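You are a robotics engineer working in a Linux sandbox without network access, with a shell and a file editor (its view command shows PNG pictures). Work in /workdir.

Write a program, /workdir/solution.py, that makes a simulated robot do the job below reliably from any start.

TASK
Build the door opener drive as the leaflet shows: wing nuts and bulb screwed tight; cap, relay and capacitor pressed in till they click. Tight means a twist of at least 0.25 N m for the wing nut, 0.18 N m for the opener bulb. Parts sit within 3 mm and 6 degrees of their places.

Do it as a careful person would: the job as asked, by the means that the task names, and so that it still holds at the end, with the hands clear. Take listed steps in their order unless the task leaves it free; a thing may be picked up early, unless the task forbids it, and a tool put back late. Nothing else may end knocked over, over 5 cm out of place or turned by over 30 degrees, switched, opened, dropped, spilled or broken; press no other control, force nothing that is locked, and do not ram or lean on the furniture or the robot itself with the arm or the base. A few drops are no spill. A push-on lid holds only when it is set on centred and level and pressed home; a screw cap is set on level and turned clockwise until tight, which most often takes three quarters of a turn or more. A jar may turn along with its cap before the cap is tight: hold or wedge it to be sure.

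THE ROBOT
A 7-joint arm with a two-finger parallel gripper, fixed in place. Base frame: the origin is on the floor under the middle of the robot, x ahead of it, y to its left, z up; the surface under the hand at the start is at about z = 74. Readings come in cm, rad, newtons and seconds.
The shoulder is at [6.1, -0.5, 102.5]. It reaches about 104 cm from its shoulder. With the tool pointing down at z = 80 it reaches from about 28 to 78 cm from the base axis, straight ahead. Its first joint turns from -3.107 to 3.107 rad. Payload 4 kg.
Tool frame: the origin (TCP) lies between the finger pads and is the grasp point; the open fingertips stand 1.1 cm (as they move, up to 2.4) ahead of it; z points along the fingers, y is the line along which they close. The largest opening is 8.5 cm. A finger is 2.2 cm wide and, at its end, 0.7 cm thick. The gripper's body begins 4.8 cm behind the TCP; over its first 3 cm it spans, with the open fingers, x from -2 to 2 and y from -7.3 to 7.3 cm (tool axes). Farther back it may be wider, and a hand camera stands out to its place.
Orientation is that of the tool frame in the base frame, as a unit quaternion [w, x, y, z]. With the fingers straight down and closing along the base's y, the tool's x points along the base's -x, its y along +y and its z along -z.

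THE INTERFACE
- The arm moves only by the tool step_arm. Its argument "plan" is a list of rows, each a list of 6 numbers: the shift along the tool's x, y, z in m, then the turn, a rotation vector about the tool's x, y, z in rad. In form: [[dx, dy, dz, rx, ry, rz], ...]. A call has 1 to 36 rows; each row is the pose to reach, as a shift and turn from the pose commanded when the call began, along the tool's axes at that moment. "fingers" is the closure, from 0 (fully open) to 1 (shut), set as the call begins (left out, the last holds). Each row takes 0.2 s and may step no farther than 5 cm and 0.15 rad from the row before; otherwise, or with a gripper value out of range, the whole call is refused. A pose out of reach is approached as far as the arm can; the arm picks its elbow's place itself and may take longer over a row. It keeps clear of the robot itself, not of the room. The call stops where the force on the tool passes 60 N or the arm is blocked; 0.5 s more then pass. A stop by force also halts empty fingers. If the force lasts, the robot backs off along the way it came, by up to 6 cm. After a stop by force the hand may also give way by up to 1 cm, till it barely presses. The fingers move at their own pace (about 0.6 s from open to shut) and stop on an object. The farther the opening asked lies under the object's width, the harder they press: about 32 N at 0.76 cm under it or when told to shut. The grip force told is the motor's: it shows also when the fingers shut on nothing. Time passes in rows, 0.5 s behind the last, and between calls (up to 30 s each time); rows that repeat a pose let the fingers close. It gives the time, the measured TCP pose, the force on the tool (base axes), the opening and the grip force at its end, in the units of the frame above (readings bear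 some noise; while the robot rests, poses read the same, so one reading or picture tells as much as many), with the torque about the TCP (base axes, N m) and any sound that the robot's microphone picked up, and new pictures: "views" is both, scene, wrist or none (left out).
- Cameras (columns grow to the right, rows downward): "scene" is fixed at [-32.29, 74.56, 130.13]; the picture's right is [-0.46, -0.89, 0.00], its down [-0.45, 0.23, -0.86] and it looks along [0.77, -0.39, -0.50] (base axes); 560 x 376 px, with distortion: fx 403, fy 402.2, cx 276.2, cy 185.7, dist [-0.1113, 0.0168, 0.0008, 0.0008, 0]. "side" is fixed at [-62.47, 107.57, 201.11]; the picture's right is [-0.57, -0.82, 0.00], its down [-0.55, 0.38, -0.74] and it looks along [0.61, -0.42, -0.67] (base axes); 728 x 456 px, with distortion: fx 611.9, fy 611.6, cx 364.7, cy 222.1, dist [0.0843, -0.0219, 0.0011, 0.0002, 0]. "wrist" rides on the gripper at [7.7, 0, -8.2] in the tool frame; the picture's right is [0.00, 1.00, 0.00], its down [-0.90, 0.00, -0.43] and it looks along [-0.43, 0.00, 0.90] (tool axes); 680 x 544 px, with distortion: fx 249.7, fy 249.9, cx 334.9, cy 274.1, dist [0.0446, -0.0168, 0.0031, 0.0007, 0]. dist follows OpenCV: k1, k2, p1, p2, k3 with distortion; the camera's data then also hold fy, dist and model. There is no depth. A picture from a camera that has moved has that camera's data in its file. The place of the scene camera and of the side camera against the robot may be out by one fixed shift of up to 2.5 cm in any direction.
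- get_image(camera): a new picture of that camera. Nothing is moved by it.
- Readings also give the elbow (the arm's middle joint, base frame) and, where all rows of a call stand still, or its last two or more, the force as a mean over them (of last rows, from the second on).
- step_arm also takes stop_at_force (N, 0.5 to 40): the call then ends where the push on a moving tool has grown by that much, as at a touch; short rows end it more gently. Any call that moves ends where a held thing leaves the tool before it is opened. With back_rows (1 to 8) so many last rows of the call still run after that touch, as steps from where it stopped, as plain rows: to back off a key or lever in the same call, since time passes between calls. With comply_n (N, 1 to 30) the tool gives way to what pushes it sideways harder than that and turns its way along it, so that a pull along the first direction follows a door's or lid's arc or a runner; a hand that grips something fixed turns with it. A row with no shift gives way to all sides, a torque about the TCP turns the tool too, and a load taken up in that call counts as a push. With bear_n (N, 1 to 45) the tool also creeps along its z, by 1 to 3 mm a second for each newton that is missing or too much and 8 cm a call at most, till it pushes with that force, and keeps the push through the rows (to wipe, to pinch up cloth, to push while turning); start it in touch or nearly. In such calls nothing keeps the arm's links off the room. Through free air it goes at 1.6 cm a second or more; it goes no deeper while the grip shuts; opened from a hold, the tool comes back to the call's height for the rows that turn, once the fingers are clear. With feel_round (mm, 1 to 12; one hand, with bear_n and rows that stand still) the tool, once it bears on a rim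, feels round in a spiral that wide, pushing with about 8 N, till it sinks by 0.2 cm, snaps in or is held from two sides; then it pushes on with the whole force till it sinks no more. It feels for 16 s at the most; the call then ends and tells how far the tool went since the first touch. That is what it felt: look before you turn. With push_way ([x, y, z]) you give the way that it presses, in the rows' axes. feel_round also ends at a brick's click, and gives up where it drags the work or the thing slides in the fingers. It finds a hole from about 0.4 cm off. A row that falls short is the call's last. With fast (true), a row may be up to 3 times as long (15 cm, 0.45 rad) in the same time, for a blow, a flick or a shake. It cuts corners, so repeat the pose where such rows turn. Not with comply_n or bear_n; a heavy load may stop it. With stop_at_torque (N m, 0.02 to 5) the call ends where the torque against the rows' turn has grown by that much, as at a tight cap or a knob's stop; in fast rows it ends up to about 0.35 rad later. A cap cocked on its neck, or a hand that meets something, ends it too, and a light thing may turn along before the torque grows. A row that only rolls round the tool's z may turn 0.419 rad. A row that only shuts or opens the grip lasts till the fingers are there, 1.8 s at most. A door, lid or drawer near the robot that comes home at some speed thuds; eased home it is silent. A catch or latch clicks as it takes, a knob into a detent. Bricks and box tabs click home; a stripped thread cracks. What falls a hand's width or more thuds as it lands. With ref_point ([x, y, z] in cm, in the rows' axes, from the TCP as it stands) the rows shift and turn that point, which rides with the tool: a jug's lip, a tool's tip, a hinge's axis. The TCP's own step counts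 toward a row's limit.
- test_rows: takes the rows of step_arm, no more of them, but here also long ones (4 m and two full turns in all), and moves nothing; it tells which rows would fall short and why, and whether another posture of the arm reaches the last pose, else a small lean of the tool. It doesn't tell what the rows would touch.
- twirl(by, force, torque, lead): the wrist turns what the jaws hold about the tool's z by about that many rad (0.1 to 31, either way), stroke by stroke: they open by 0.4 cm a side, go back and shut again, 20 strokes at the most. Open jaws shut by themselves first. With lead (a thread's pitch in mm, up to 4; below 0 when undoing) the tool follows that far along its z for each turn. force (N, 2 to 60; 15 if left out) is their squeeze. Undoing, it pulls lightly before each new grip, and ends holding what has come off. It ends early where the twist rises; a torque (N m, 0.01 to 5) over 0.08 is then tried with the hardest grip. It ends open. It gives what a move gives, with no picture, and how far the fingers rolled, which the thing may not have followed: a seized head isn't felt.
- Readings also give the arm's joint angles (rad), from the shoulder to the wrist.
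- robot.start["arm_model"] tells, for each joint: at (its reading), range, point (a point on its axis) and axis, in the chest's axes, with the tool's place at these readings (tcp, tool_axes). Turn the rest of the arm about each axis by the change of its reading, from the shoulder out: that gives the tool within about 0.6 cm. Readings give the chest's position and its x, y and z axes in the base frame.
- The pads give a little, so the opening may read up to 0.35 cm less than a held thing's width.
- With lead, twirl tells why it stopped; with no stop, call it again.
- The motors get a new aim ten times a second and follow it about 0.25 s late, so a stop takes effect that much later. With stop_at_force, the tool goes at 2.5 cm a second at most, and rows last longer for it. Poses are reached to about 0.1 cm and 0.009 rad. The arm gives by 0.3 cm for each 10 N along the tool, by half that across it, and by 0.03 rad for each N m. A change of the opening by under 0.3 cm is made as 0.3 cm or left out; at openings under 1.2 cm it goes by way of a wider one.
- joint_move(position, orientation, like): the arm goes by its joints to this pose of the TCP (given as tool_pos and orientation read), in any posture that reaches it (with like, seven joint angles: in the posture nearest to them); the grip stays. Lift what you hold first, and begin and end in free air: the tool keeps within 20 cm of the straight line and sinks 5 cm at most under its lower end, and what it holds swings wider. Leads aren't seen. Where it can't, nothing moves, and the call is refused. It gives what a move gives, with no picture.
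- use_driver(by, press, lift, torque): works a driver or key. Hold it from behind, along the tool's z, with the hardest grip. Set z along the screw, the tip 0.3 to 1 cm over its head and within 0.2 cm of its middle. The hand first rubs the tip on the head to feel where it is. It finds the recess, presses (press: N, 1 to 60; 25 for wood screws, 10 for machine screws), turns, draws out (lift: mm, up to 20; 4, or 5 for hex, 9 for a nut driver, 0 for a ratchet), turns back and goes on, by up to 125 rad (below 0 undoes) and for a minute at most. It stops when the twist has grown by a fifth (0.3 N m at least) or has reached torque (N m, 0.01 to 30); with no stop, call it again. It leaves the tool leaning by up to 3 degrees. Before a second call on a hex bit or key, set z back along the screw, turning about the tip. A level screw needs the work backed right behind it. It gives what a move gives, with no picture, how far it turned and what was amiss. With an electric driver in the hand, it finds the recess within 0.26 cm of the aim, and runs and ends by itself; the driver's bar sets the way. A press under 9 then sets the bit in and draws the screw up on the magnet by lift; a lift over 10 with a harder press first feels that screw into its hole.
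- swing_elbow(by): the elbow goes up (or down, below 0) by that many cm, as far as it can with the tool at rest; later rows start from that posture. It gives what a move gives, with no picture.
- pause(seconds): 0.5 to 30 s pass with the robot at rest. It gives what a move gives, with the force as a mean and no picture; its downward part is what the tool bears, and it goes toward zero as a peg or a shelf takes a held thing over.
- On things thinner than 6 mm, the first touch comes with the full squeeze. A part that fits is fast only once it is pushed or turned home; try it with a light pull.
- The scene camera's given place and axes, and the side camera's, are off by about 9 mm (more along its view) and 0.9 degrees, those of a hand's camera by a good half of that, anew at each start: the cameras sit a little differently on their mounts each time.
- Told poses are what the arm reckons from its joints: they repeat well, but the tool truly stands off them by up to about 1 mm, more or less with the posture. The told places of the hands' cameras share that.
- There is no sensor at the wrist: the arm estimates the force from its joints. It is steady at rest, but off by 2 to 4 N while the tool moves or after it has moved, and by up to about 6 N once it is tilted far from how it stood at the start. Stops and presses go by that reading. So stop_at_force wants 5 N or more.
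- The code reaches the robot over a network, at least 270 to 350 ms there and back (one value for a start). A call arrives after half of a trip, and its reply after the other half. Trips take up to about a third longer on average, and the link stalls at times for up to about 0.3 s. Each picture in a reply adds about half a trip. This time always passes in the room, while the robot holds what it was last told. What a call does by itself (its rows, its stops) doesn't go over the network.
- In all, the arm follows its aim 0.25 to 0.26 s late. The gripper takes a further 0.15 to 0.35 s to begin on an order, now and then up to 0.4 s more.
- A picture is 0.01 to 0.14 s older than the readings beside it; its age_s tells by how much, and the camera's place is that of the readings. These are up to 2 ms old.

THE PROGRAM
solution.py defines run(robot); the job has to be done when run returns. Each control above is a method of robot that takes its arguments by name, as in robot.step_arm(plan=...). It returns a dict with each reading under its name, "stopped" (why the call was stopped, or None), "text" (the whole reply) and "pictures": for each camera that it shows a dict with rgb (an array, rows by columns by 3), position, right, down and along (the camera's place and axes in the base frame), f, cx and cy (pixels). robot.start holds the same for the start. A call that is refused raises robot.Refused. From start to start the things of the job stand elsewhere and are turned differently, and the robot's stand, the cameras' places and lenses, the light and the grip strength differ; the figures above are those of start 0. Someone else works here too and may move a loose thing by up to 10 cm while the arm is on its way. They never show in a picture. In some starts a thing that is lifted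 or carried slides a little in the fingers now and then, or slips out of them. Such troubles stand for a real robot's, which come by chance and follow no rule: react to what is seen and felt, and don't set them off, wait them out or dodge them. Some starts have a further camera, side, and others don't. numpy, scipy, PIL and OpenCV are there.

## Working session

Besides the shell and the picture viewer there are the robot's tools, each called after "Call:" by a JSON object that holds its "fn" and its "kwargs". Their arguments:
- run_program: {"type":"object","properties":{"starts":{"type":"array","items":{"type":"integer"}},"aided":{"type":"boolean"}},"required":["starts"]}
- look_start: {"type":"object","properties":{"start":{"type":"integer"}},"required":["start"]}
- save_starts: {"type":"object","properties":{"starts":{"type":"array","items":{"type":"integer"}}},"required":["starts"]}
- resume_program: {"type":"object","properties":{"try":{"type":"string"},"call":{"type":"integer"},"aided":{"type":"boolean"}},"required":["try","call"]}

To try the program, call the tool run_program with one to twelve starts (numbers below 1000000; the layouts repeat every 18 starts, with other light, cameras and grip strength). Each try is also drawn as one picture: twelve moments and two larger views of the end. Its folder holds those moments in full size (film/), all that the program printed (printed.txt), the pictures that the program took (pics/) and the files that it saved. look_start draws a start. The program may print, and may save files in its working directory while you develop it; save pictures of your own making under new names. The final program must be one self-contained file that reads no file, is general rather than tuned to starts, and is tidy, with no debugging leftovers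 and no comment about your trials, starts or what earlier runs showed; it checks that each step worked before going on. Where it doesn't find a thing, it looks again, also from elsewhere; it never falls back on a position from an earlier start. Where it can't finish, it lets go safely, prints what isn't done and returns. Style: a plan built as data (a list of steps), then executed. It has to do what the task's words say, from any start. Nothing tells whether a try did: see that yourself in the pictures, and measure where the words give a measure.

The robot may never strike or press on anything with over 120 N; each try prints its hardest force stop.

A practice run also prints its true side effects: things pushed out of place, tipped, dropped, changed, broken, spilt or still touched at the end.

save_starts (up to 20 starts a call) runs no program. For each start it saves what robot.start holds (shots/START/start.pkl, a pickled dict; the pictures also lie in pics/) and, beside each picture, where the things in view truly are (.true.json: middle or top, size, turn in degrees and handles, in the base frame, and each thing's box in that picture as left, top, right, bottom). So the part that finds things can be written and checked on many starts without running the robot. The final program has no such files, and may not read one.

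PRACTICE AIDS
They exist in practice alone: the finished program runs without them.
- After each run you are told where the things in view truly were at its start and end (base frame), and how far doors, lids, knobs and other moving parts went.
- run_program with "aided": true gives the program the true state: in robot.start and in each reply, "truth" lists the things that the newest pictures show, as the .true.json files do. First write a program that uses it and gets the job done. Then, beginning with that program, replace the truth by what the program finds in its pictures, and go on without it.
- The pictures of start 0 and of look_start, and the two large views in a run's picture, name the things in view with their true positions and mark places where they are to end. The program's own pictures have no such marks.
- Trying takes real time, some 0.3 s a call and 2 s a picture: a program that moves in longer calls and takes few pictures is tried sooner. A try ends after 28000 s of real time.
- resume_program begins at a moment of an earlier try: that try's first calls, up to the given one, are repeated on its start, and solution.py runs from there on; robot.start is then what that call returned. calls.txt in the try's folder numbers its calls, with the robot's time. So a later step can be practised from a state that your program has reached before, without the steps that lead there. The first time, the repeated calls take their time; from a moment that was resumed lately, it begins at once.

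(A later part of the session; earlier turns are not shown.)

```bash
cd /workdir; cat src/d_view.py src/e_search.py
```

```text
# ---------------------------------------------------------------------------------------- pictures

@dataclass(eq=False)
class Thing:
    """A shape somewhere in the room."""
    kind: str
    place: np.ndarray
    views: tuple = ()  # those in which it was found

    @property
    def shape(self):
        return SHAPES[self.kind]

    @property
    def middle(self):
        return moved(self.place, self.shape.middle)

    def carried(self, move):
        return replace(self, place=move @ self.place)

    def turned(self, angle):
        """The thing turned about the vertical through its middle."""
        return self.carried(shift(*self.middle) @ about_z(angle) @ shift(*-self.middle))


def hand_outline(opening):
    """The hand as its own camera sees it."""
    key = f"hand {opening:.1f}"
    if key not in SHAPES:
        half, tip = opening / 2, fingertip(opening)
        links = [[(-1.6, low, -9.0), (1.6, high, tip - 4.2)] for low, high in ((half, 9.0), (-9.0, -half))]
        boxes = [*hand_boxes(opening)[:6], *np.array(links), np.array([(-3.5, -6, -9.0), (3.5, 6, -6.0)])]
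        SHAPES[key] = Shape(*(block("black", *box.T, crisp=False) for box in boxes), spacing=9)
    return key


class View:
    """One picture, with its camera's pose and what has been worked out from it."""

    def __init__(self, picture, mount=np.eye(4), hand=None):
        self.told = frame(picture["position"], picture["along"], picture["down"])
        self.camera = self.told @ mount
        self.focal = np.array([picture["f"], picture.get("fy", picture["f"])])
        self.centre = np.array([picture["cx"], picture["cy"]])
        self.bend = np.array(picture.get("dist", np.zeros(5)), float)
        self.image = cv2.GaussianBlur(np.asarray(picture["rgb"], np.float32), (0, 0), 0.7)
        self.hand = hand
        red, green, blue = np.moveaxis(np.log(self.image + 8), -1, 0)
        self.colours = np.dstack([(red + green + blue) / 3, red - blue, green - (red + blue) / 2])

    @property
    def eye(self):
        return self.camera[:3, 3]

    def project(self, points):
        """Pixels of points; those far outside the lens's field come out far outside the picture."""
        x, y, z = np.moveaxis((points - self.eye) @ self.camera[:3, :3], -1, 0)
        z = np.maximum(z, 0.45 * np.hypot(x, y) + 1e-6)
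        x, y = x / z, y / z
        k1, k2, p1, p2 = self.bend[:4]
        square = x * x + y * y
        scale = 1 + k1 * square + k2 * square ** 2
        return self.centre + self.focal * np.stack([x * scale + 2 * p1 * x * y + p2 * (square + 2 * x * x),
                                                    y * scale + 2 * p2 * x * y + p1 * (square + 2 * y * y)], -1)

    def sees(self, points, blockers=()):
        """Which points are in the picture and hidden neither by the hand nor by the given things."""
        pixels = self.project(points)
        seen = ((pixels > 4) & (pixels < np.array(self.image.shape[1::-1]) - 5)).all(axis=1)
        for thing in (*([self.hand] if self.hand else []), *blockers):
            if seen.any():
                back = inv(thing.place)
                seen[seen] = ~thing.shape.hides(moved(back, self.eye), moved(back, points[seen]))
        return seen

    @staticmethod
    def sample(image, pixels):
        flat = pixels.reshape(-1, pixels.shape[-2], 2).astype(np.float32)
        values = cv2.remap(image, flat, None, cv2.INTER_LINEAR, borderMode=cv2.BORDER_REPLICATE)
        return values.reshape(pixels.shape[:-1] + image.shape[2:])

    def outline(self, thing, blockers=()):
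        """The thing's visible edge points; for each its length and normal in the picture, and whether
        the picture should get brighter (1) or darker (-1) along that normal."""
        points, runs, normals, tones, crease = thing.shape.edges
        facing = np.einsum("nsk,nk->ns", normals, moved(inv(thing.place), self.eye) - points) > 0
        self.drawn = drawn = np.flatnonzero(facing.any(axis=1) & (crease | ~facing.all(axis=1)))
        self.drawn = drawn = drawn[self.sees(moved(thing.place, points[drawn]), (thing, *blockers))]
        spots = moved(thing.place, points[drawn])
        run = self.project(moved(thing.place, points[drawn] + runs[drawn])) - self.project(spots)
        lit = tones[drawn] + 0.7 * (np.maximum(normals[drawn] @ thing.place[2, :3], 0) - 1)
        rise = np.diff(np.where(facing[drawn], lit, np.where(tones[drawn] == TONES["hole"], -0.6, 0)))[:, 0]
        return spots, norm(run, axis=1), unit(run)[:, ::-1] * (-1, 1), (rise > 0.45) * 1 - (rise < -0.45)

    def surface(self, thing, blockers=(), count=120):
        """Points spread evenly over the thing's picture, the colours to expect there, and its area in pixels."""
        shape = thing.shape
        sight = moved(inv(thing.place), self.eye) - shape.points
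        areas = np.cumsum(np.maximum((shape.normals * sight).sum(axis=1), 0) * shape.areas / norm(sight, axis=1) ** 3)
        picks = np.searchsorted(areas, (np.arange(count) + 0.5) / count * areas[-1])
        picks = picks[self.sees(moved(thing.place, shape.points[picks]), (thing, *blockers))]
        colours = shape.colours[picks]
        colours[:, 0] += SHADE * (np.maximum(shape.normals[picks] @ thing.place[2, :3], 0) - 1)
        return moved(thing.place, shape.points[picks]), colours, areas[-1] * self.focal.prod() * len(picks) / count

    def onto(self, slab):
        """Which pixels look onto the top of a level slab, were nothing in the way."""
        height, width = self.image.shape[:2]
        coarse = np.dstack(np.meshgrid(np.arange(3.5, width, 8), np.arange(3.5, height, 8)))
        rays = cv2.undistortPoints(((coarse - self.centre) / self.focal).reshape(-1, 1, 2), np.eye(3), self.bend)
        camera = inv(slab.place) @ self.camera
        rays = np.column_stack([rays[:, 0], np.ones(len(rays))]) @ camera[:3, :3].T
        spots = camera[:2, 3] + rays[:, :2] * camera[2, 3] / np.maximum(-rays[:, 2:], 1e-3)
        beyond = (abs(spots - slab.shape.middle[:2]) - np.ptp(slab.shape.vertices[:, :2], axis=0) / 2).max(axis=1)
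        return cv2.resize(np.clip(beyond, -4, 4).reshape(coarse.shape[:2]), (width, height)) < -0.2

    def cover(self, things, slab=None):
        """A picture that is 1 but for where the things, the hand or the picture's border are, or the slab is not."""
        free = np.zeros(self.image.shape[:2], np.uint8)
        free[3:-3, 3:-3] = self.onto(slab)[3:-3, 3:-3] if slab else 1
        for thing in (*([self.hand] if self.hand else []), *things):
            for triangle in self.project(moved(thing.place, thing.shape.triangles)).round().astype(np.int32):
                cv2.fillConvexPoly(free, triangle, 0)
        return cv2.erode(free, np.ones((3, 3))).astype(np.float32)

    def edge_offsets(self, pixels, normals, signs, reach):
        """How far along its normal the nearest strong edge lies from each pixel, and how strong it is."""
        steps = np.arange(-round(2 * reach) - 2, round(2 * reach) + 3) / 2
        along = pixels[:, None] + normals[:, None] * steps[:, None]
        aside = normals[:, None, ::-1] * (-1, 1)
        profile = sum(self.sample(self.image, along + aside * k) for k in (-1, 0, 1)) / 3
        change = profile[:, 2:] - profile[:, :-2]
        slope = norm(change, axis=2) * (change.sum(axis=2) * signs[:, None] >= 0)
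        left, middle, right = slope[:, :-2], slope[:, 1:-1], slope[:, 2:]
        peaks = np.where((middle >= left) & (middle > right), middle, 0)
        best = (np.sqrt(peaks) * np.exp(-0.8 * (steps[2:-2] / reach) ** 2)).argmax(axis=1)
        left, middle, right, strength = (values[np.arange(len(best)), best] for values in (left, middle, right, peaks))
        return steps[2:-2][best] + 0.25 * (left - right) / np.minimum(left - 2 * middle + right, -1e-6), strength

    def pull(self, points, normals):
        """How each point's pixel moves along its normal per cm that the point moves."""
        base = self.project(points)
        return np.column_stack([((self.project(points + 0.01 * axis) - base) * normals).sum(axis=1) / 0.01
                                for axis in np.eye(3)])


def edge_equations(view, thing, blockers, reach):
    """Per visible edge point: its place, its pull, the offset of the pictured edge, and a weight."""
    points, lengths, normals, signs = view.outline(thing, blockers)
    if not len(points):
        return points, points, lengths, lengths
    offsets, strength = view.edge_offsets(view.project(points), normals, signs, reach)
    weights = np.minimum(lengths / 5, 1) * strength ** 2 / (strength ** 2 + 8 ** 2)
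    return points, view.pull(points, normals), offsets, weights


def twist_columns(axes, points, pulls):
    """How the offsets change with a small shift and turn along and about the given axes."""
    pulls = pulls @ axes[:3, :3]
    return np.hstack([pulls, np.cross(moved(inv(axes), points), pulls)])


def robust_step(columns, offsets, weights, spread, so_far, reach):
    """The change that best explains the offsets, heedless of outliers, given each unknown's spread."""
    scaled = columns * spread
    prior = np.divide(so_far, spread, out=np.zeros(len(spread)), where=spread > 0)
    step = np.zeros(len(spread))
    for scale in (reach, reach / 2, reach / 3, reach / 4):
        trust = weights / (1 + ((offsets - scaled @ step) / max(scale, 0.4)) ** 2) / max(scale, 0.6) ** 2
        step = np.linalg.solve(scaled.T * trust @ scaled + np.eye(len(step)), scaled.T * trust @ offsets - prior)
    return step * spread


def refine(thing, views, spread, axes=None, blockers=(), reaches=(4, 3, 2, 1.5)):
    """The thing moved so that its edges lie on the pictured ones.

    The spread tells how far it may be expected to shift along and turn about the axes, which are
    the base frame's, through the thing's middle, unless others are given.
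    """
    axes = shift(*thing.middle) if axes is None else axes
    start, total = thing.place, np.zeros(6)
    for reach in reaches:
        points, pulls, offsets, weights = map(np.concatenate, zip(
            *(edge_equations(view, thing, blockers, reach) for view in views)))
        total += robust_step(twist_columns(axes, points, pulls), offsets, weights, np.array(spread, float), total, reach)
        thing = replace(thing, place=axes @ pose(total[:3], total[3:]) @ inv(axes) @ start)
    return thing


def calibrate(chassis, views, reaches=(12, 9, 6, 4, 3, 2, 1.5, 1.5, 1.5)):
    """Fits the chassis's pose and the wrist camera's seat on its mount together; returns both."""
    spread = np.array([3, 3, 0.3, 0.003, 0.003, 0.1, 0.5, 0.5, 0.7, 0.012, 0.012, 0.012])
    start, total = chassis.place, np.zeros(12)
    for reach in reaches:
        rows = []
        for view in views:
            points, pulls, offsets, weights = edge_equations(view, chassis, (), reach)
            rows.append((np.hstack([twist_columns(start, points, pulls), -twist_columns(view.camera, points, pulls)]),
                         offsets, weights))
        total += robust_step(*map(np.concatenate, zip(*rows)), spread, total, reach)
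        chassis, mount = replace(chassis, place=start @ pose(total[:3], total[3:6])), pose(total[6:9], total[9:])
        for view in views:
            view.camera = view.told @ mount
    return chassis, mount


# ------------------------------------------------------------------------------------------ finding

def likeness(colours, expected):
    """From 0 to 1: how much more the colours look like the expected ones than like the table's or any."""
    table = np.array(COLOURS["table"], np.float32)
    own = (((colours - expected[..., :3]) / expected[..., 3:]) ** 2).sum(axis=-1)
    other = np.minimum((((colours - table[:3]) / table[3:]) ** 2).sum(axis=-1), 12)
    return 0.5 + 0.5 * np.tanh((other - own) / 4)


def resting(kind, up):
    """The pose of a thing that has this direction up, its middle over the origin and its lowest point at zero."""
    shape, turn = SHAPES[kind], inv(frame((0, 0, 0), up, np.cross(up, (1, 0, 0))))
    x, y, _ = moved(turn, shape.middle)
    return shift(-x, -y, -moved(turn, shape.vertices)[:, 2].min()) @ turn


def square(reach, step):
    """Level offsets on a square grid."""
    ticks = np.arange(-round(reach / step), round(reach / step) + 1) * step
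    return np.array([(x, y, 0) for x in ticks for y in ticks])


def level_grid(place, x, y, cell=0.5):
    """Points that cover the given ranges of x and y in a frame, in rows and columns."""
    xs, ys = np.meshgrid(np.arange(*x, cell), np.arange(*y, cell))
    return moved(place, np.dstack([xs, ys, 0 * xs]))


def best_views(views, point, blockers=(), count=3):
    """The views that show the space round a point best."""
    probes = point + square(1.5, 1.5)
    worth = [view.sees(probes, blockers).mean() ** 3 * unit(view.eye - point)[2] / norm(view.eye - point) ** 2
             for view in views]
    return [views[k] for k in np.argsort(worth)[::-1][:count] if worth[k] > 0.12 * max(worth)]


def colour_match(thing, layers, offsets):
    """For each offset of the thing: how well its colours fill its picture and end at its outline.

    The layers map views to their colours with, as a fourth channel, the pixels that count.
    """
    sums = np.zeros((2, 2, len(offsets))) + [[[0], [1e-3]]]
    for view, layer in layers.items():
        points, colours, area = view.surface(thing)
        if len(points) < 10:
            continue
        pixels = view.project(points)
        hull = cv2.convexHull(view.project(moved(thing.place, thing.shape.vertices)).astype(np.float32))[:, 0]
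        hull = np.vstack([hull, hull[:1]])
        along = np.concatenate([[0], np.cumsum(norm(np.diff(hull, axis=0), axis=1))])
        ring = np.column_stack([np.interp(circle(40) / 2 / pi * along[-1], along, axis) for axis in hull.T])
        ring += unit(np.roll(ring, -1, axis=0) - np.roll(ring, 1, axis=0))[:, ::-1] * (1, -1) * (2 + 0.06 * area ** 0.5)
        nearest = norm(ring[:, None] - pixels, axis=2).argmin(axis=1)
        slides = (view.project(thing.middle + offsets) - view.project(thing.middle))[:, None]
        for k, (spots, expected) in enumerate(((pixels, colours), (ring, colours[nearest]))):
            samples = view.sample(layer, spots + slides)
            weights = samples[..., 3] * area / len(spots)
            sums[k] += (weights * likeness(samples[..., :3], expected)).sum(axis=1), 0.9 * weights.sum(axis=1) + 0.1 * area
    inside, outside = sums[:, 0] / sums[:, 1]
    return inside - 0.7 * outside


def edge_match(thing, views, blockers=()):
    """From 0 to 1: how much of the thing's outline lies on edges in the pictures."""
    found, total = 0.0, 20.0
    for view in views:
        points, lengths, normals, signs = view.outline(thing, blockers)
        if len(points):
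            offsets, strength = view.edge_offsets(view.project(points), normals, signs, 1.5)
            found += lengths @ (np.exp(-offsets ** 2 / 1.5) * strength / (strength + 4))
            total += lengths.sum()
    return found / total


def best_nearby(guess, layers, offsets):
    scores = colour_match(guess, layers, offsets)
    return scores.max(), guess.carried(shift(*offsets[scores.argmax()]))


def settle(guesses, layers, blockers, reach, tries=3):
    """The best fit that can be had from the guesses by moving them within reach and turning them a little."""
    traits, fits = KINDS[guesses[0].kind], []
    scored = sorted((best_nearby(guess, layers, square(reach, reach / 4)) for guess in guesses), key=first, reverse=True)
    for score, thing in scored[:tries]:
        if score < scored[0][0] - 0.15:
            break
        for fineness in (2, 4):
            step = reach / 4 / fineness
            turned = (thing.turned(turn / traits.yaws / fineness) for turn in (0, -2 * pi, 2 * pi))
            _, thing = max((best_nearby(guess, layers, square(2 * step, step)) for guess in turned), key=first)
        thing = refine(thing, layers, traits.spread, blockers=blockers)
        usual = thing.place[2, :3] @ traits.rests[0] > 0.95
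        merit = (colour_match(thing, layers, np.zeros((1, 3)))[0] + edge_match(thing, layers, blockers)) / 2
        fits.append((merit - 0.05 * (not usual), replace(thing, views=tuple(layers))))
    return max(fits, key=first)


def best_spin(thing, views, blockers):
    """The thing spun about its own z to match best; colours alone tell little about a hexagon."""
    spun = (replace(thing, place=thing.place @ about_z(spin)) for spin in circle(72)[:72 // KINDS[thing.kind].folds])
    return max(spun, key=lambda guess: edge_match(guess, views, blockers))


def shaft_as_seen(shaft, view, blockers):
    """The upright shaft with its lean fitted to the view, and its spin told by the rim of its hexagon."""
    shaft, spins = refine(shaft, [view], STANDING, shaft.place, blockers), circle(12) / 6
    rims = (refine(Thing("shoulder", shaft.place @ about_z(spin)), [view], (0.1, 0.1, 0.02, 0, 0, 0), reaches=(3, 2, 1.5))
            for spin in spins)
    matches = np.array([edge_match(rim, [view]) for rim in rims])
    return replace(shaft, place=shaft.place @ about_z(np.angle(matches @ np.exp(6j * spins)) / 6))


def lying_at(kind, ground):
    """The ways in which a kind of thing may rest over a point."""
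    traits = KINDS[kind]
    return [Thing(kind, shift(*ground) @ about_z(yaw) @ resting(kind, up))
            for up in traits.rests for yaw in traits.facings(up)]


def likely_spots(material, size, grid, layers, count):
    """The places on a level grid where a blob of that material and size stands out most."""
    total, weight = np.zeros((2, *grid.shape[:2]), np.float32)
    for view, layer in layers.items():
        samples = view.sample(layer, view.project(grid))
        worth = samples[..., 3] * (30 / norm(grid - view.eye, axis=2)) ** 4
        total += worth * likeness(samples[..., :3], np.array(COLOURS[material], np.float32))
        weight += worth
    sigma = size / 3 / norm(grid[0, 1] - grid[0, 0])
    evidence = total / (weight + 0.02)
    response = cv2.GaussianBlur(evidence, (0, 0), sigma) - cv2.GaussianBlur(evidence, (0, 0), 2.5 * sigma)
    spots = []
    for _ in range(count):
        cell = np.unravel_index(response.argmax(), response.shape)
        spots.append((response[cell], grid[cell]))
        response[norm(grid - grid[cell], axis=2) < max(size, 2.5)] = -1
    return spots


def search(kind, layers, others, grid, count=4):
    """The best match for a kind of thing resting somewhere on a level grid, with its merit."""
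    traits, fits = KINDS[kind], [(0, None)]
    spots = likely_spots(traits.material, traits.size, grid + traits.height * UP, layers, count)
    for response, spot in spots:
        near = best_views(list(layers), spot, others)
        if near and response > max(0.02, spots[0][0] * max(fit[0] for fit in fits)):
            guesses = lying_at(kind, spot - traits.height * UP)
            fits.append(settle(guesses, {view: layers[view] for view in near}, others, 0.4 + 0.45 * SHAPES[kind].radius))
    return max(fits, key=first)


def band(x, y, width):
    """Four rectangles that line the rectangle from the origin to (+-x, +-y), inside it if the width is negative."""
    return [((-x, x), (y, y + width)), ((-x, x), (-y, -y - width)), ((x, x + width), (-y, y)), ((-x, -x - width), (-y, y))]


# The big things stand out as cool rectangles beside warm ones, the table top being the warm colour.
PATTERNS = {
    "chassis": (band(16.5, 9.5, -5), band(16.5, 9.5, 3)),
    "table": ([((-70, 70), (-3, 0)), ((-74, -70), (0, 40)), ((70, 74), (0, 40))],
              [((-70, 70), (0, 3)), ((-70, -66), (0, 40)), ((66, 70), (0, 40))]),
    "leaflet": ([((-21, 21), (0, 3))], [((-21, 21), (-2.5, 0)), ((-25, -21), (-1, 2)), ((21, 25), (-1, 2))]),
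}


def pattern_scores(kind, views, blockers, grid, yaws):
    """How strongly a kind's pattern shows at each yaw (against the grid's rows) and cell of a level grid."""
    moments, cell = np.zeros(grid.shape, np.float32), norm(grid[0, 1] - grid[0, 0])
    for view in views:
        warmth, seen = np.moveaxis(view.sample(np.dstack([view.colours[..., 1], view.cover(blockers)]), view.project(grid)), -1, 0)
        moments += (seen * (40 / norm(grid - view.eye, axis=2)) ** 4)[..., None] * warmth[..., None] ** np.arange(3)
    moments /= moments[..., :1] + 1e-4
    half = int(abs(np.vstack(PATTERNS[kind])).max() * 1.2 / cell)
    scores = []
    for yaw in yaws:
        shares, means, spreads = [], [], []
        for rectangles in PATTERNS[kind]:
            kernel = np.zeros((2 * half + 1, 2 * half + 1), np.float32)
            for (x0, x1), (y0, y1) in rectangles:
                outline = moved(about_z(yaw), [(x0, y0, 0), (x1, y0, 0), (x1, y1, 0), (x0, y1, 0)])[:, :2] / cell + half
                cv2.fillConvexPoly(kernel, outline.round().astype(np.int32), 1)
            share, total, squares = cv2.split(cv2.filter2D(moments, -1, kernel / kernel.sum(), borderType=cv2.BORDER_CONSTANT))
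            shares.append(np.maximum(share, 1e-3))
            means.append(total / shares[-1])
            spreads.append(np.maximum(squares / shares[-1] - means[-1] ** 2, 0))
        scores.append((means[1] - means[0]) / np.sqrt(sum(spreads) + 0.01) * np.minimum(*shares))
    return np.array(scores)


def best_cell(scores, grid, yaws):
    turn, row, column = np.unravel_index(scores.argmax(), scores.shape)
    return frame(grid[row, column], UP, grid[1, 0] - grid[0, 0]) @ about_z(yaws[turn])
```

```bash
cd /workdir; cat src/f_arm.py src/g_room.py src/h_grasp.py
```

```text
# ------------------------------------------------------------------------------------------ moving

class Arm:
    """Sends moves and keeps the latest reading. Moves are reckoned from the measured pose."""

    def __init__(self, robot):
        self.robot = robot
        self.clicks = 0
        self.note(robot.start)

    def note(self, reading):
        w, x, y, z = reading["orientation"]
        self.reading = reading
        self.tool = pose(reading["tool_pos"], Rotation.from_quat([x, y, z, w]).as_rotvec())
        self.joints = np.array(reading["joint angles"])
        self.opening = min(reading["width"], FULL_OPENING)
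        self.stopped = reading.get("stopped")
        self.clicks += bool(re.search(r"heard:.*(snap|click)", reading.get("text", "")))

    def rows(self, poses, **options):
        """Follows the poses; returns True if a stop ended the move."""
        for done in range(0, len(poses), 36):
            start = poses[done - 1] if done else self.tool
            steps = [inv(start) @ place for place in poses[done:done + 36]]
            plan = [[*map(float, step[:3, 3] / 100), *map(float, turn_of(step))] for step in steps]
            self.note(self.robot.step_arm(plan=plan, **options))
            if self.stopped:
                return True
        return False

    def line(self, goal, step=3.0, turn=0.1, **options):
        """Goes straight to a pose, in rows of at most the given length and turn."""
        change = inv(self.tool) @ goal
        offset, spin = change[:3, 3], turn_of(change)
        count = int(max(norm(offset) / step, norm(spin) / turn)) + 1
        return self.rows([self.tool @ pose(offset * k / count, spin * k / count)
                          for k in range(1, count + 1)], **options)

    def jaws(self, opening):
        self.rows([self.tool], fingers=float(np.clip(1 - opening / FULL_OPENING, 0, 1)))

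    def roll(self, angle, advance=0.0, **options):
        """Turns about the tool's z, clockwise as the hand sees it, while advancing along it."""
        count = int(abs(angle) / 0.3) + 1
        return self.rows([self.tool @ pose(advance * k / count * UP, angle * k / count * UP)
                          for k in range(1, count + 1)], **options)

    def swing(self, joints, splits=3):
        """Goes along the straight line in joint space, in shorter hops where a long one is refused."""
        goal = tool_poses(joints)[0]
        x, y, z, w = Rotation.from_matrix(goal[:3, :3]).as_quat().tolist()
        try:
            self.note(self.robot.joint_move(position=goal[:3, 3].tolist(), orientation=[w, x, y, z],
                                            like=joints.tolist()))
        except self.robot.Refused as refusal:
            if splits:
                self.swing((self.joints + joints) / 2, splits - 1)
                self.swing(joints, splits - 1)
            elif distance(self.tool, goal) < 12 and norm(turn_of(inv(self.tool) @ goal)) < 0.8:
                self.line(goal)
            else:
                raise Setback("the arm cannot get there") from refusal
        if self.stopped:
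            raise Setback(f"the arm was stopped on its way: {self.stopped}")


# ----------------------------------------------------------------------------------- keeping clear

FINGER_MARGIN, BODY_MARGIN, TRAVEL_MARGIN = 0.12, 0.45, 1.3


class Obstacles:
    """The table, the robot's own stand and some things, to keep the hand clear of."""

    def __init__(self, table, things, leeway=0.0):
        self.onto_table = inv(table.place)
        self.leeway = leeway  # how far the hand may brush against them
        clouds = [moved(table.place, [(x, 0, 0) for x in np.arange(-70, 70, 0.7)])]
        for thing in things:
            cloud = moved(thing.place, thing.shape.cloud)
            clouds.append(cloud - 0.8 * thing.place[:3, 1] + 0.5 * UP if thing.kind == "leaflet" else cloud)
        self.points = np.vstack(clouds).astype(np.float32)

    def gaps(self, place, boxes):
        """For boxes given in a frame, the distance of each from the nearest obstacle, up to 4 cm."""
        points = moved(inv(place), self.points)
        near = ((points > boxes.min(axis=(0, 1)) - 4) & (points < boxes.max(axis=(0, 1)) + 4)).all(axis=1)
        tips = moved(place, corners(boxes))
        _, inward, height = np.moveaxis(moved(self.onto_table, tips), -1, 0)
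        stand = norm(tips[..., :2], axis=-1) - np.where((height < 8) | (tips[..., 0] < 0), 23, 12)
        return np.minimum(np.minimum(box_gaps(boxes, points[near]), 4),
                          np.minimum(np.maximum(height, -inward), stand).min(axis=1))

    def slack(self, tool, opening, load=None):
        """How much more room the hand, and a load given in the tool's frame, have than they need."""
        gaps = self.gaps(tool, hand_boxes(opening))
        slack = min(gaps[:4].min() - FINGER_MARGIN, gaps[4:].min() - BODY_MARGIN)
        if load:
            slack = min(slack, self.gaps(tool @ load.place, load.shape.box)[0])
        return slack + self.leeway

    def clear(self, tools, opening, load=None, margin=0.0):
        return all(self.slack(tool, opening, load) > margin for tool in tools)


def between(start, goal, count):
    """Evenly spaced poses on the straight way to the goal, which is the last of them."""
    change = inv(start) @ goal
    return [start @ pose(change[:3, 3] * k / count, turn_of(change) * k / count) for k in range(1, count + 1)]


def nearest_posture(tool, joints):
    options = postures(tool, [*SWIVELS, joints[2]])
    return min(options, key=lambda option: abs(option - joints).sum(), default=None)


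def route(obstacles, start, joints, goal, like, opening, load):
    """A clear way between two poses: how far to rise first, and the posture to swing to before coming down."""
    rises = (0, 3, 6, 10, 15, 22)
    for first_rise, last_rise in sorted(itertools.product(rises, rises), key=lambda pair: pair[0] + 1.1 * pair[1]):
        top, over = (within_reach(shift(z=rise) @ end) if rise else end for rise, end in ((first_rise, start), (last_rise, goal)))
        leave, arrive = nearest_posture(top, joints) if first_rise else joints, nearest_posture(over, like)
        if leave is None or arrive is None:
            continue
        count = int((abs(arrive - leave) @ (8, 8, 4, 6, 3, 4, 2)) * 3) + 3
        shares = np.linspace(0, 1, count)[np.argsort(np.arange(count) * 0.618 % 1), None]
        if (obstacles.clear(tool_poses(leave + (arrive - leave) * shares), opening, load, TRAVEL_MARGIN)
                and obstacles.clear(between(over, goal, last_rise // 2), opening, load)
                and obstacles.clear(between(start, top, first_rise // 2)[1:], opening, load, -0.3)):
            return top if first_rise else None, arrive
    raise Setback("there is no clear way")


# --------------------------------------------------------------------------------- choosing a grasp

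PAD = 1.1  # half a finger's width
HOVER = 6.5  # how far off the hand waits before it goes to a thing
LET_FALL = 0.15  # how far over the table a thing may be let go


@dataclass
class Stance:
    """The hand at a thing: the poses of both, the posture and opening to come with, and what it all costs."""
    cost: float
    place: np.ndarray
    tool: np.ndarray
    joints: np.ndarray
    opening: float


@dataclass
class Transfer:
    """A thing's way from one site to another in a single grasp."""
    grip: Grip
    pick: Stance
    put: Stance
    cost: float
    to_seat: bool


@cache
def grasps(kind, grip):
    """The tool's poses in the thing's frame and their costs: for each way to close and lean, several depths and sides."""
    folds = 1 if grip.turned[0] else KINDS[kind].folds or grip.sides
    depths = [*np.linspace(grip.depth, 0 if grip.depth < 0.6 else 0.15, 5), grip.depth + 0.3]
    fingers, body = np.split(hand_boxes(grip.width), [4])
    fingers[0::2, 1, 1], fingers[1::2, 0, 1] = 9, -9
    poses, costs = [], []
    for turn, pitch in itertools.product(circle(grip.sides)[:grip.sides // folds], circle(48)):
        axes = pose((0, 0, grip.height), grip.turned) @ about_z(turn) @ about_y(pi + pitch)
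        cloud = moved(inv(axes), SHAPES[kind].cloud)
        jutting = cloud[abs(cloud[:, 1]) > grip.width / 2 + 0.12]
        for depth, side in itertools.product(depths, grip.slide * np.array([0, -0.5, 0.5, -1, 1])):
            offset = np.array([side, 0, depth - fingertip(grip.width)])
            fits = box_gaps(fingers + offset, jutting).min() > 0.17 and box_gaps(body[:5] + offset, cloud[::3]).min() > 0
            poses.append(axes @ shift(*offset))
            costs.append(1.5 * abs(depth / grip.depth - 1) + 0.9 * abs(side) if fits else np.inf)
    return np.array(poses).reshape(-1, 4, 4), np.array(costs)


def hover_over(tool):
    """Where the hand waits and looks before it goes to a pose."""
    return within_reach(shift(*HOVER * unit(UP - tool[:3, 2])) @ tool, 71.5)


class Site:
    """A pose at which a thing is to be picked up or put down, and the ways in which the hand can be there."""

    def __init__(self, kind, place, obstacles, most_lean=100, rise=None, screwed=False, near=None):
        spins = 24 if screwed else KINDS[kind].folds or 24
        self.places = np.array([place @ about_z(spin) for spin in circle(spins)])
        self.kind, self.obstacles, self.most_lean = kind, obstacles, radians(most_lean)
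        self.rise = rise  # of the way in, where that has to be vertical
        self.screwed = screwed  # whether the wrist should have room to turn clockwise
        self.near = near  # a posture to stay near to
        self.least_costs = cache(lambda grip: self.rough_costs(grip, grasps(kind, grip)[0]).min(axis=0))
        self.stance_of = cache(lambda grip, index: self.stance(grip, grasps(kind, grip)[0][index]))

    def rough_costs(self, grip, poses):
        """What each grasp costs at least, for each way of turning the thing; infinite where it is plainly no good."""
        tools = self.places[:, None] @ poses
        across, sideways, along, height = np.moveaxis(self.obstacles.onto_table[2] @ tools, -1, 0)
        lean = np.arccos(np.clip(-along, -1, 1))
        tips = height + along * fingertip(grip.width) - PAD * abs(across) - (grip.width / 2 + 1.1) * abs(sideways)
        reach = norm(tools[..., :3, 3] - HAND_LENGTH * tools[..., :3, 2] - SHOULDER, axis=-1)
        fine = (lean < self.most_lean + 0.01) & (tips > 0.17) & (abs(sideways) < 0.55) & (reach < 71.8) & (reach > 27)
        fine &= (lean < 1.2) | (self.obstacles.onto_table[1] @ tools @ (0, 0, -6, 1) < 0)
        return np.where(fine, 1.7 * lean * (1 + lean) + 4 * abs(sideways) + 0.3 * np.maximum(reach - 68, 0), np.inf)

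    def stance(self, grip, grasp):
        """The best way for the hand to be here with a grasp, or None."""
        rough, best = self.rough_costs(grip, grasp[None])[:, 0], None
        for spin in np.argsort(rough)[:np.isfinite(rough).sum()]:
            tool = self.places[spin] @ grasp
            joints = postures(tool)
            costs = rough[spin] + strain(joints) + 0.5 * self.screwed * np.maximum(0.6 - joints[:, 6], 0)
            if self.near is not None:
                costs += 0.25 * abs(joints - self.near).sum(axis=1)
            for spare in (2.0, 1.2, 0.7) if len(joints) else ():
                cost, opening = costs.min() + 0.5 * (2.0 - spare), min(max(grip.width, 1.2) + spare, FULL_OPENING)
                if best and cost >= best.cost:
                    break
                if self.approachable(tool, joints[costs.argmin()], opening):
                    best = Stance(cost, self.places[spin], tool, joints[costs.argmin()], opening)
        return best

    def approachable(self, tool, joints, opening):
        above = hover_over(tool) if self.rise is None else shift(z=self.rise) @ tool
        if norm(wrist_of(above)) > 72 or not self.obstacles.clear([tool, *between(tool, above, 4)], opening):
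            return False
        posture = nearest_posture(above, joints)
        return posture is not None and abs(posture - joints).max() < 1.2


def transfer(grips, source, target, budget=np.inf):
    """The best way to carry a thing from one site to another in a single grasp, or None."""
    best = None
    for grip in grips:
        costs, puts = grasps(source.kind, grip)[1], target.least_costs(grip)
        bounds = costs + source.least_costs(grip) + puts
        for index in np.argsort(bounds):
            if bounds[index] >= budget:
                break
            pick = source.stance_of(grip, index)
            put = pick and costs[index] + pick.cost + puts[index] < budget and target.stance_of(grip, index)
            if put and costs[index] + pick.cost + put.cost < budget:
                best = Transfer(grip, pick, put, costs[index] + pick.cost + put.cost, target.rise is not None)
                budget = best.cost - 0.1
    return best


def free_spots(table, obstacles, radius, near):
    """Places on the table with room round them, the handiest first."""
    grid = level_grid(table.place, (-60, 60), (radius + 4, 45), 2.5).reshape(-1, 3)
    inner = obstacles.points[moved(obstacles.onto_table, obstacles.points)[:, 1] > 0.1]
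    room = cKDTree(inner[:, :2]).query(grid[:, :2])[0] - radius
    awkward = 0.5 * abs(norm((grid - SHOULDER)[:, :2], axis=1) - 52) + 0.1 * norm(grid - near, axis=1) - np.minimum(room, 7)
    spots = []
    for spot in grid[room > 2][np.argsort(awkward[room > 2])]:
        if all(norm(spot - other) > 7 for other in spots):
            spots.append(spot)
    return spots[:8]


def waystations(thing, table, obstacles):
    """Groups of poses in which a thing might be put down to be taken anew, the best group first."""
    traits = KINDS[thing.kind]
    if thing.kind == "board":
        # Lying flat, it can be taken the way that it is fitted only from beyond the table's edge.
        up = max(traits.rests[:2], key=lambda rest: thing.place[2, :3] @ rest)
        flat = resting(thing.kind, up)
        outward = about_z(-pi / 2 - np.arctan2(flat[1, 2], flat[0, 2])) @ flat
        for turns in ((0,), (-20, 20), (-40, 40)):
            yield [table.place @ shift(x, 5.3 + abs(turn) / 40) @ about_z(radians(turn)) @ outward
                   for x in range(-60, 61, 5) for turn in turns]
    rests = sorted({*traits.rests, *(tipped(0) if thing.kind not in ("bulb", "board", "shaft") else ())},
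                   key=lambda up: -up[2])
    spots = free_spots(table, obstacles, thing.shape.radius, thing.middle)
    for up, spot in itertools.product(rests, spots):
        if up[2] > thing.place[2, 2] - 0.2 and (thing.kind != "board" or up in traits.rests[:2]):
            yield [shift(*spot) @ about_z(yaw) @ resting(thing.kind, up)
                   for yaw in (traits.facings(up)[::2] if traits.folds or up[2] < 0.999 else [0])]


def plan_transfer(thing, seat, table, obstacles, fussy, near=None):
    """The next carry on a thing's way to its seat, or None. A fussy plan avoids an awkward direct one."""
    grips, source = KINDS[thing.kind].grips, Site(thing.kind, thing.place, obstacles, near=near)
    direct = transfer(grips[:1], source, seat)
    if direct and (direct.cost < 7 or not fussy):
        return direct
    halfway = None
    for group in waystations(thing, table, obstacles):
        best, budget = None, direct.cost + 3 if direct else np.inf
        for place in group:
            if box_gaps(thing.shape.box, moved(inv(place), obstacles.points))[0] < 0.8:
                continue
            onward = transfer(grips[:1], Site(thing.kind, place, obstacles), seat, budget)
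            nearer = norm((thing.middle - SHOULDER)[:2]) > 72 or place[2, 2] > thing.place[2, 2] + 0.3
            if onward or (nearer and not halfway and not direct):
                station = Site(thing.kind, shift(z=LET_FALL) @ place, obstacles, 62)
                carry = transfer(grips, source, station, budget - onward.cost if onward else np.inf)
                if carry and onward:
                    best, budget = carry, carry.cost + onward.cost - 0.1
                halfway = halfway or carry
        if best:
            return best
    return direct or halfway
```

```bash
cd /workdir; cat src/i_bench.py src/k_plan.py
```

```text
# --------------------------------------------------------------------------- knowing where things are

# Pictures to take, in the chassis's frame: the point looked at, the camera's place, and the
# directions (in degrees) in which the picture's top may lie.
OVERVIEWS = [((0, -3), (0, -3, 40), (-90, 90)), ((30, -10), (26, -12, 36), (-90, 90)), ((34, 6), (34, 4, 36), (-90, 90)),
             ((-32, 6), (-32, 4, 36), (-90, 90)), ((-26, -10), (-22, -12, 36), (-90, 90))]
CLOSE_VIEWS = [((0, 0), (0, -14, 25), (-90,)), ((0, 0), (-10, -2, 27), (180,)),
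               ((0, 0), (0, 3, 27), (90,)), ((0, 0), (10, -2, 27), (0,))]
FURTHER_VIEWS = [((x, y), (0.9 * x, y - 8, 34), (90,)) for x, y in ((34, 26), (52, 0), (0, 14), (-34, 26), (-52, 0))]

# What lies about, the most striking first, so that the plainer things are sought among fewer.
INVENTORY = ["board", "gear", "bulb", "capacitor", "relay", "cap", "bearing", "bearing", "bridge", "jig", "stand",
             "sprocket", "nut", "nut", "spacer"]
KEYED = ("gear", "sprocket")  # these sit on the shaft's hexagon
FOUND = 0.5  # the least merit of a match that is believed


class Bench:
    """What is known about the things on the table, and the moving and looking that it comes from."""

    def __init__(self, arm):
        self.arm = arm
        self.lens = inv(arm.tool) @ View(arm.robot.start["pictures"]["wrist"]).told
        self.mount = np.eye(4)
        self.table = Thing("table", shift(y=-200, z=TABLE_HEIGHT))
        self.chassis = None
        self.loose = []
        self.fitted = {}  # by step, in the chassis's frame
        self.load = None  # in the tool's frame

    def built(self, but=None):
        """The chassis and the parts in it."""
        parts = [Thing("floor", np.eye(4)), *(part for step, part in self.fitted.items() if step != but)]
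        return [self.chassis, *(part.carried(self.chassis.place) for part in parts)] if self.chassis else []

    def things(self, but=None):
        return self.built(but) + [thing for thing in self.loose if thing is not but]

    def seat(self, step):
        """The pose to which the hand has to bring a step's part."""
        shafts = [part for part in self.fitted.values() if part.kind == "shaft" and step.kind in KEYED]
        return self.chassis.place @ shift(*step.spot, step.set_down) @ about_z(sum(yaw_of(shaft.place) for shaft in shafts))

    def held(self):
        return [self.load.carried(self.arm.tool)] if self.load else []

    def obstacles(self, but=None, leeway=0.0):
        return Obstacles(self.table, self.things(but), leeway)

    def travel(self, goal, like):
        """Takes the hand, and what it holds, to a pose and to the posture nearest to the given one."""
        arm, obstacles = self.arm, self.obstacles()
        posture = nearest_posture(goal, like)
        near = posture is not None and abs(posture - arm.joints).max() < 0.5
        if not (near and obstacles.clear(between(arm.tool, goal, 12), arm.opening, self.load, 0.5)):
            top, arrival = route(obstacles, arm.tool, arm.joints, goal, like, arm.opening, self.load)
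            if top is not None:
                arm.line(top)
            arm.swing(arrival)
        if arm.line(goal):
            raise Setback(f"the arm was stopped: {arm.stopped}")

    def look(self):
        """A view from where the hand is, with its colours taken against the table's."""
        arm = self.arm
        arm.rows([arm.tool], views="wrist")
        view = View(arm.reading["pictures"]["wrist"], self.mount, Thing(hand_outline(arm.opening), arm.tool))
        self.balance(view)
        return view

    def balance(self, view):
        bare = view.colours[::4, ::4][view.cover(self.things() + self.held(), self.table)[::4, ::4] > 0]
        if len(bare):
            view.colours -= np.median(bare, axis=0)

    def look_at(self, target, eye, sides=circle(12)):
        """A view of a point from the eye's place, or from as near to it as the arm gets."""
        obstacles, inward = self.obstacles(), unit((SHOULDER - eye) * (1, 1, 0))
        for pull in range(0, 45, 2):
            at, options = eye + pull * inward, []
            for side in sides:
                tool = frame(at, target - at, -heading(side)) @ about_x(-0.35) @ inv(self.lens)
                if norm(wrist_of(tool)) < 70.5 and obstacles.slack(tool, self.arm.opening, self.load) > 2:
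                    options += [(strain(joints)[0] + 0.15 * abs(joints - self.arm.joints).sum(), tool, joints)
                                for joints in postures(tool)]
            if options:
                self.travel(*min(options, key=first)[1:])
                return self.look()
        raise Setback("there is no place to look from")

    def tour(self, stations):
        place = self.chassis.place
        return [self.look_at(moved(place, (*target, 0)), moved(place, eye), yaw_of(place) + np.radians(sides))
                for target, eye, sides in stations]

    def layers(self, views, others):
        return {view: np.dstack([view.colours, view.cover(others, self.table)]) for view in views}

    def find_chassis(self, views):
        """Finds the chassis roughly in the views, then looks at the likeliest places from above."""
        grid, yaws = level_grid(shift(z=TABLE_HEIGHT + 1), (-30, 100), (-95, 95), 1.0), circle(72)[:36]
        scores = sum(np.maximum(pattern_scores("chassis", [view], (), grid, yaws), 0) for view in views)
        for _ in range(6):
            spot = best_cell(scores, grid, yaws)[:3, 3]
            scores[:, norm(grid - spot, axis=2) < 14] = 0
            view = self.look_at(spot, spot + 41 * UP)
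            near = level_grid(shift(*spot), (-35, 35), (-35, 35))
            rough = shift(z=-1) @ best_cell(pattern_scores("chassis", [view], (), near, yaws), near, yaws)
            fits = [refine(Thing("chassis", rough @ about_z(turn)), [view], UNSURE, reaches=(9, 6, 4, 3, 2))
                    for turn in (0, pi)]
            merit, chassis = max(((edge_match(fit, [view]), fit) for fit in fits), key=first)
            note("chassis", merit, [edge_match(fit, [view]) for fit in fits])
            if merit > FOUND:
                self.chassis = Thing("chassis", shift(*chassis.place[:2, 3], TABLE_HEIGHT) @ about_z(yaw_of(chassis.place)))
                return
        raise Setback("the chassis cannot be found")

    def find_furniture(self, kind, views, grid, yaws):
        rough = best_cell(pattern_scores(kind, views, self.things(), grid, yaws), grid, yaws)
        thing = refine(Thing(kind, rough), views, FLAT, blockers=[self.chassis], reaches=(8, 5, 3, 2))
        note(kind, edge_match(thing, views, [self.chassis]))
        return thing

    def survey(self):
        """Finds the chassis, calibrates the camera on it, and finds all else round it."""
        hand = Thing(hand_outline(self.arm.opening), self.arm.tool)
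        self.find_chassis([View(picture, hand=hand) for picture in self.arm.robot.start["pictures"].values()])
        self.table = Thing("table", self.chassis.place @ shift(y=-20))
        overviews, close_views = self.tour(OVERVIEWS), self.tour(CLOSE_VIEWS)
        views = overviews + close_views
        self.chassis, self.mount = calibrate(self.chassis, views)
        self.table = self.find_furniture("table", overviews, level_grid(self.chassis.place, (-100, 100), (-45, 45)),
                                         np.radians(np.arange(-12, 13, 2)))
        self.loose = [self.find_furniture("leaflet", overviews, level_grid(self.table.place, (-62, 62), (2, 72)),
                                          np.radians(np.arange(-45, 46, 2.5)))]
        missing = self.find(INVENTORY, views)
        if missing:
            self.find(missing, views + self.tour(FURTHER_VIEWS))

    def find(self, kinds, views):
        """Searches the views for things of the given kinds on the table; returns the kinds that are not there."""
        grid, layers, missing = level_grid(self.table.place, (-62, 62), (1, 60)), self.layers(views, self.things()), []
        for kind in kinds:
            merit, thing = search(kind, layers, self.things(), grid)
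            note("find", kind, merit, thing)
            if merit < FOUND:
                missing.append(kind)
                continue
            found = [thing, Thing("shaft", thing.place @ shift(z=0.5))] if kind == "stand" else [thing]
            self.loose += found
            for view, layer in layers.items():
                layer[..., 3] *= view.cover(found)
        return missing

    def find_again(self, kind, spot):
        """Looks for a thing that has gone from a spot: first round that spot, then all over the table."""
        ground = np.array([*spot[:2], TABLE_HEIGHT])
        aside = self.table.place[:3, 0]
        views = [self.look_at(ground, ground + 30 * UP + 7 * way * aside) for way in (-1, 1)]
        for stations in ((), OVERVIEWS, CLOSE_VIEWS + FURTHER_VIEWS):
            views += self.tour(stations)
            if not self.find([kind], views):
                return self.loose[-1]
        raise Setback(f"the {kind} cannot be found")

    def sight(self, thing):
        """Looks at a loose thing from close by; returns it as it is now."""
        view, others, traits = self.look(), self.things(thing), KINDS[thing.kind]
        self.loose.remove(thing)
        if thing.kind == "shaft" and tilt_of(thing.place) < 0.3:
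            seen = shaft_as_seen(thing, view, others)
            merit = edge_match(seen, [view], others)
        else:
            guesses = [thing, *lying_at(thing.kind, (*thing.middle[:2], self.table.place[2, 3]))]
            merit, seen = settle(guesses[:1], self.layers([view], others), others, 1.2)
            if traits.spread == FLAT or merit < FOUND:
                merit, seen = max((merit + 0.02, seen), settle(guesses, self.layers([view], others), others, 1.6), key=first)
            elif norm(seen.middle - thing.middle) < 0.8:
                seen = refine(thing, [view, *thing.views], traits.spread, blockers=others)
        note("sight", thing.kind, merit, seen, view)
        if merit < FOUND:
            raise Setback(f"the {thing.kind} is no longer where it was")
        if thing.kind in KEYED:
            seen = best_spin(seen, [view], others)
        self.loose.append(seen if thing.kind == "shaft" else refine(seen, [view], FLAT, blockers=others, reaches=(2, 1.5)))
        note("sighted", thing.kind, merit, self.loose[-1])
        return self.loose[-1]

    def sight_chassis(self, view):
        """Corrects the chassis's pose from a view; finds it anew and raises a setback if it has gone."""
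        blockers = self.built()[2:] + self.held()
        chassis = refine(self.chassis, [view], FLAT, blockers=blockers)
        merit = edge_match(chassis, [view], blockers)
        note("chassis", merit, (inv(self.chassis.place) @ chassis.place)[:2, 3], np.degrees(yaw_of(inv(self.chassis.place) @ chassis.place)))
        if merit < 0.3:
            spot = self.chassis.place[:3, 3]
            self.find_chassis([self.look_at(spot, spot + 41 * UP)])
            raise Setback("the chassis has been moved")
        self.chassis = chassis

    def sight_load(self, view, grip):
        """Corrects the pose of the thing in the fingers from a view."""
        thing, tool = self.held()[0], self.arm.tool
        axes = tool @ shift(z=fingertip(grip.width) - 0.5)
        seen = refine(thing, [view], IN_HAND, axes)
        note("load", edge_match(seen, [view]), seen, view, inv(axes) @ seen.place @ inv(thing.place) @ axes)
        self.load = seen.carried(inv(tool))

    def sight_fitted(self, step):
        """Measures a part in its seat; returns how far it stands over where it should end up."""
        view = self.look()
        self.sight_chassis(view)
        thing, others = self.fitted[step].carried(self.chassis.place), self.built(step)
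        for earlier, part in self.fitted.items():
            if part.kind == "shaft" and step.spot == BOSS and step.kind != "cap":
                shaft = shaft_as_seen(part.carried(self.chassis.place), view, self.built(earlier))
                self.fitted[earlier] = shaft.carried(inv(self.chassis.place))
                note("shaft", shaft)
        if step.kind == "shaft":
            return
        thing = refine(thing, [view], SEATED, blockers=others, reaches=(2, 1.5, 1.5))
        self.fitted[step] = thing.carried(inv(self.chassis.place))
        note("fitted", step, edge_match(thing, [view], others), thing, view, self.fitted[step].place[:3, 3] - (*step.spot, step.home))
        return self.fitted[step].place[2, 3] - step.home


# ----------------------------------------------------------------------------------------- the plan

@dataclass(frozen=True)
class Press:
    """The part is pushed in till it clicks."""
    held: float  # the push, in N, while it is still in the fingers


@dataclass(frozen=True)
class Screw:
    """The part is turned clockwise till it is tight."""
    pitch: float
    torque: float  # in N m; well over what is asked, since the arm feels a twist only roughly
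    opening: float  # of the jaws while they go back for the next stroke
    most_strokes: int


@dataclass(frozen=True)
class Step:
    """A part and its place in the chassis's frame. Heights are those of the part's lower end."""
    name: str
    kind: str
    spot: tuple
    entry: float  # where it first meets what takes it
    set_down: float  # where the hand has to bring it
    home: float  # where it ends up
    lean: float = 16  # how far, in degrees, the hand may lean as it sets the part in
    fastening: Press | Screw | None = None

    @property
    def screwed(self):
        return isinstance(self.fastening, Screw)

    @property
    def folds(self):
        """In how many ways of facing the part goes in; 0 for any."""
        return 0 if self.screwed else KINDS[self.kind].folds


NUT_THREAD, BULB_THREAD = Screw(0.125, 0.65, 4.8, 15), Screw(0.36, 0.5, 6.2, 12)

PLAN = [
    Step("lower bearing", "bearing", BOSS, 1.95, 0.75, 0.75),
    Step("shaft", "shaft", BOSS, 2.8, 0.4, 0.4),
    Step("gear", "gear", BOSS, 12.3, 3.7, 2.85),
    Step("spacer", "spacer", BOSS, 12.3, 6.05, 6.05),
    Step("bridge", "bridge", BOSS, 12.3, 7.8, 7.8, 40),
    Step("left wing nut", "nut", STUDS[0], 9.3, 9.05, 8.55, 0, NUT_THREAD),
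    Step("right wing nut", "nut", STUDS[1], 9.3, 9.05, 8.55, 0, NUT_THREAD),
    Step("upper bearing", "bearing", BOSS, 12.3, 7.33, 7.33),
    Step("sprocket", "sprocket", BOSS, 12.3, 9.45, 9.45),
    Step("cap", "cap", BOSS, 12.3, 11.2, 11.2, 8, Press(18)),
    Step("board", "board", GUIDES, 4.1, 0.42, 0.42),
    Step("bulb", "bulb", LAMP_SOCKET, 3.3, 2.3, 1.2, 46, BULB_THREAD),
    Step("capacitor", "capacitor", CAPACITOR_CLIP, 2.4, 0.5, 0.4, 46, Press(8)),
    Step("relay", "relay", RELAY_SOCKET, 1.6, 1.0, 1.0, 8, Press(22)),
]
```

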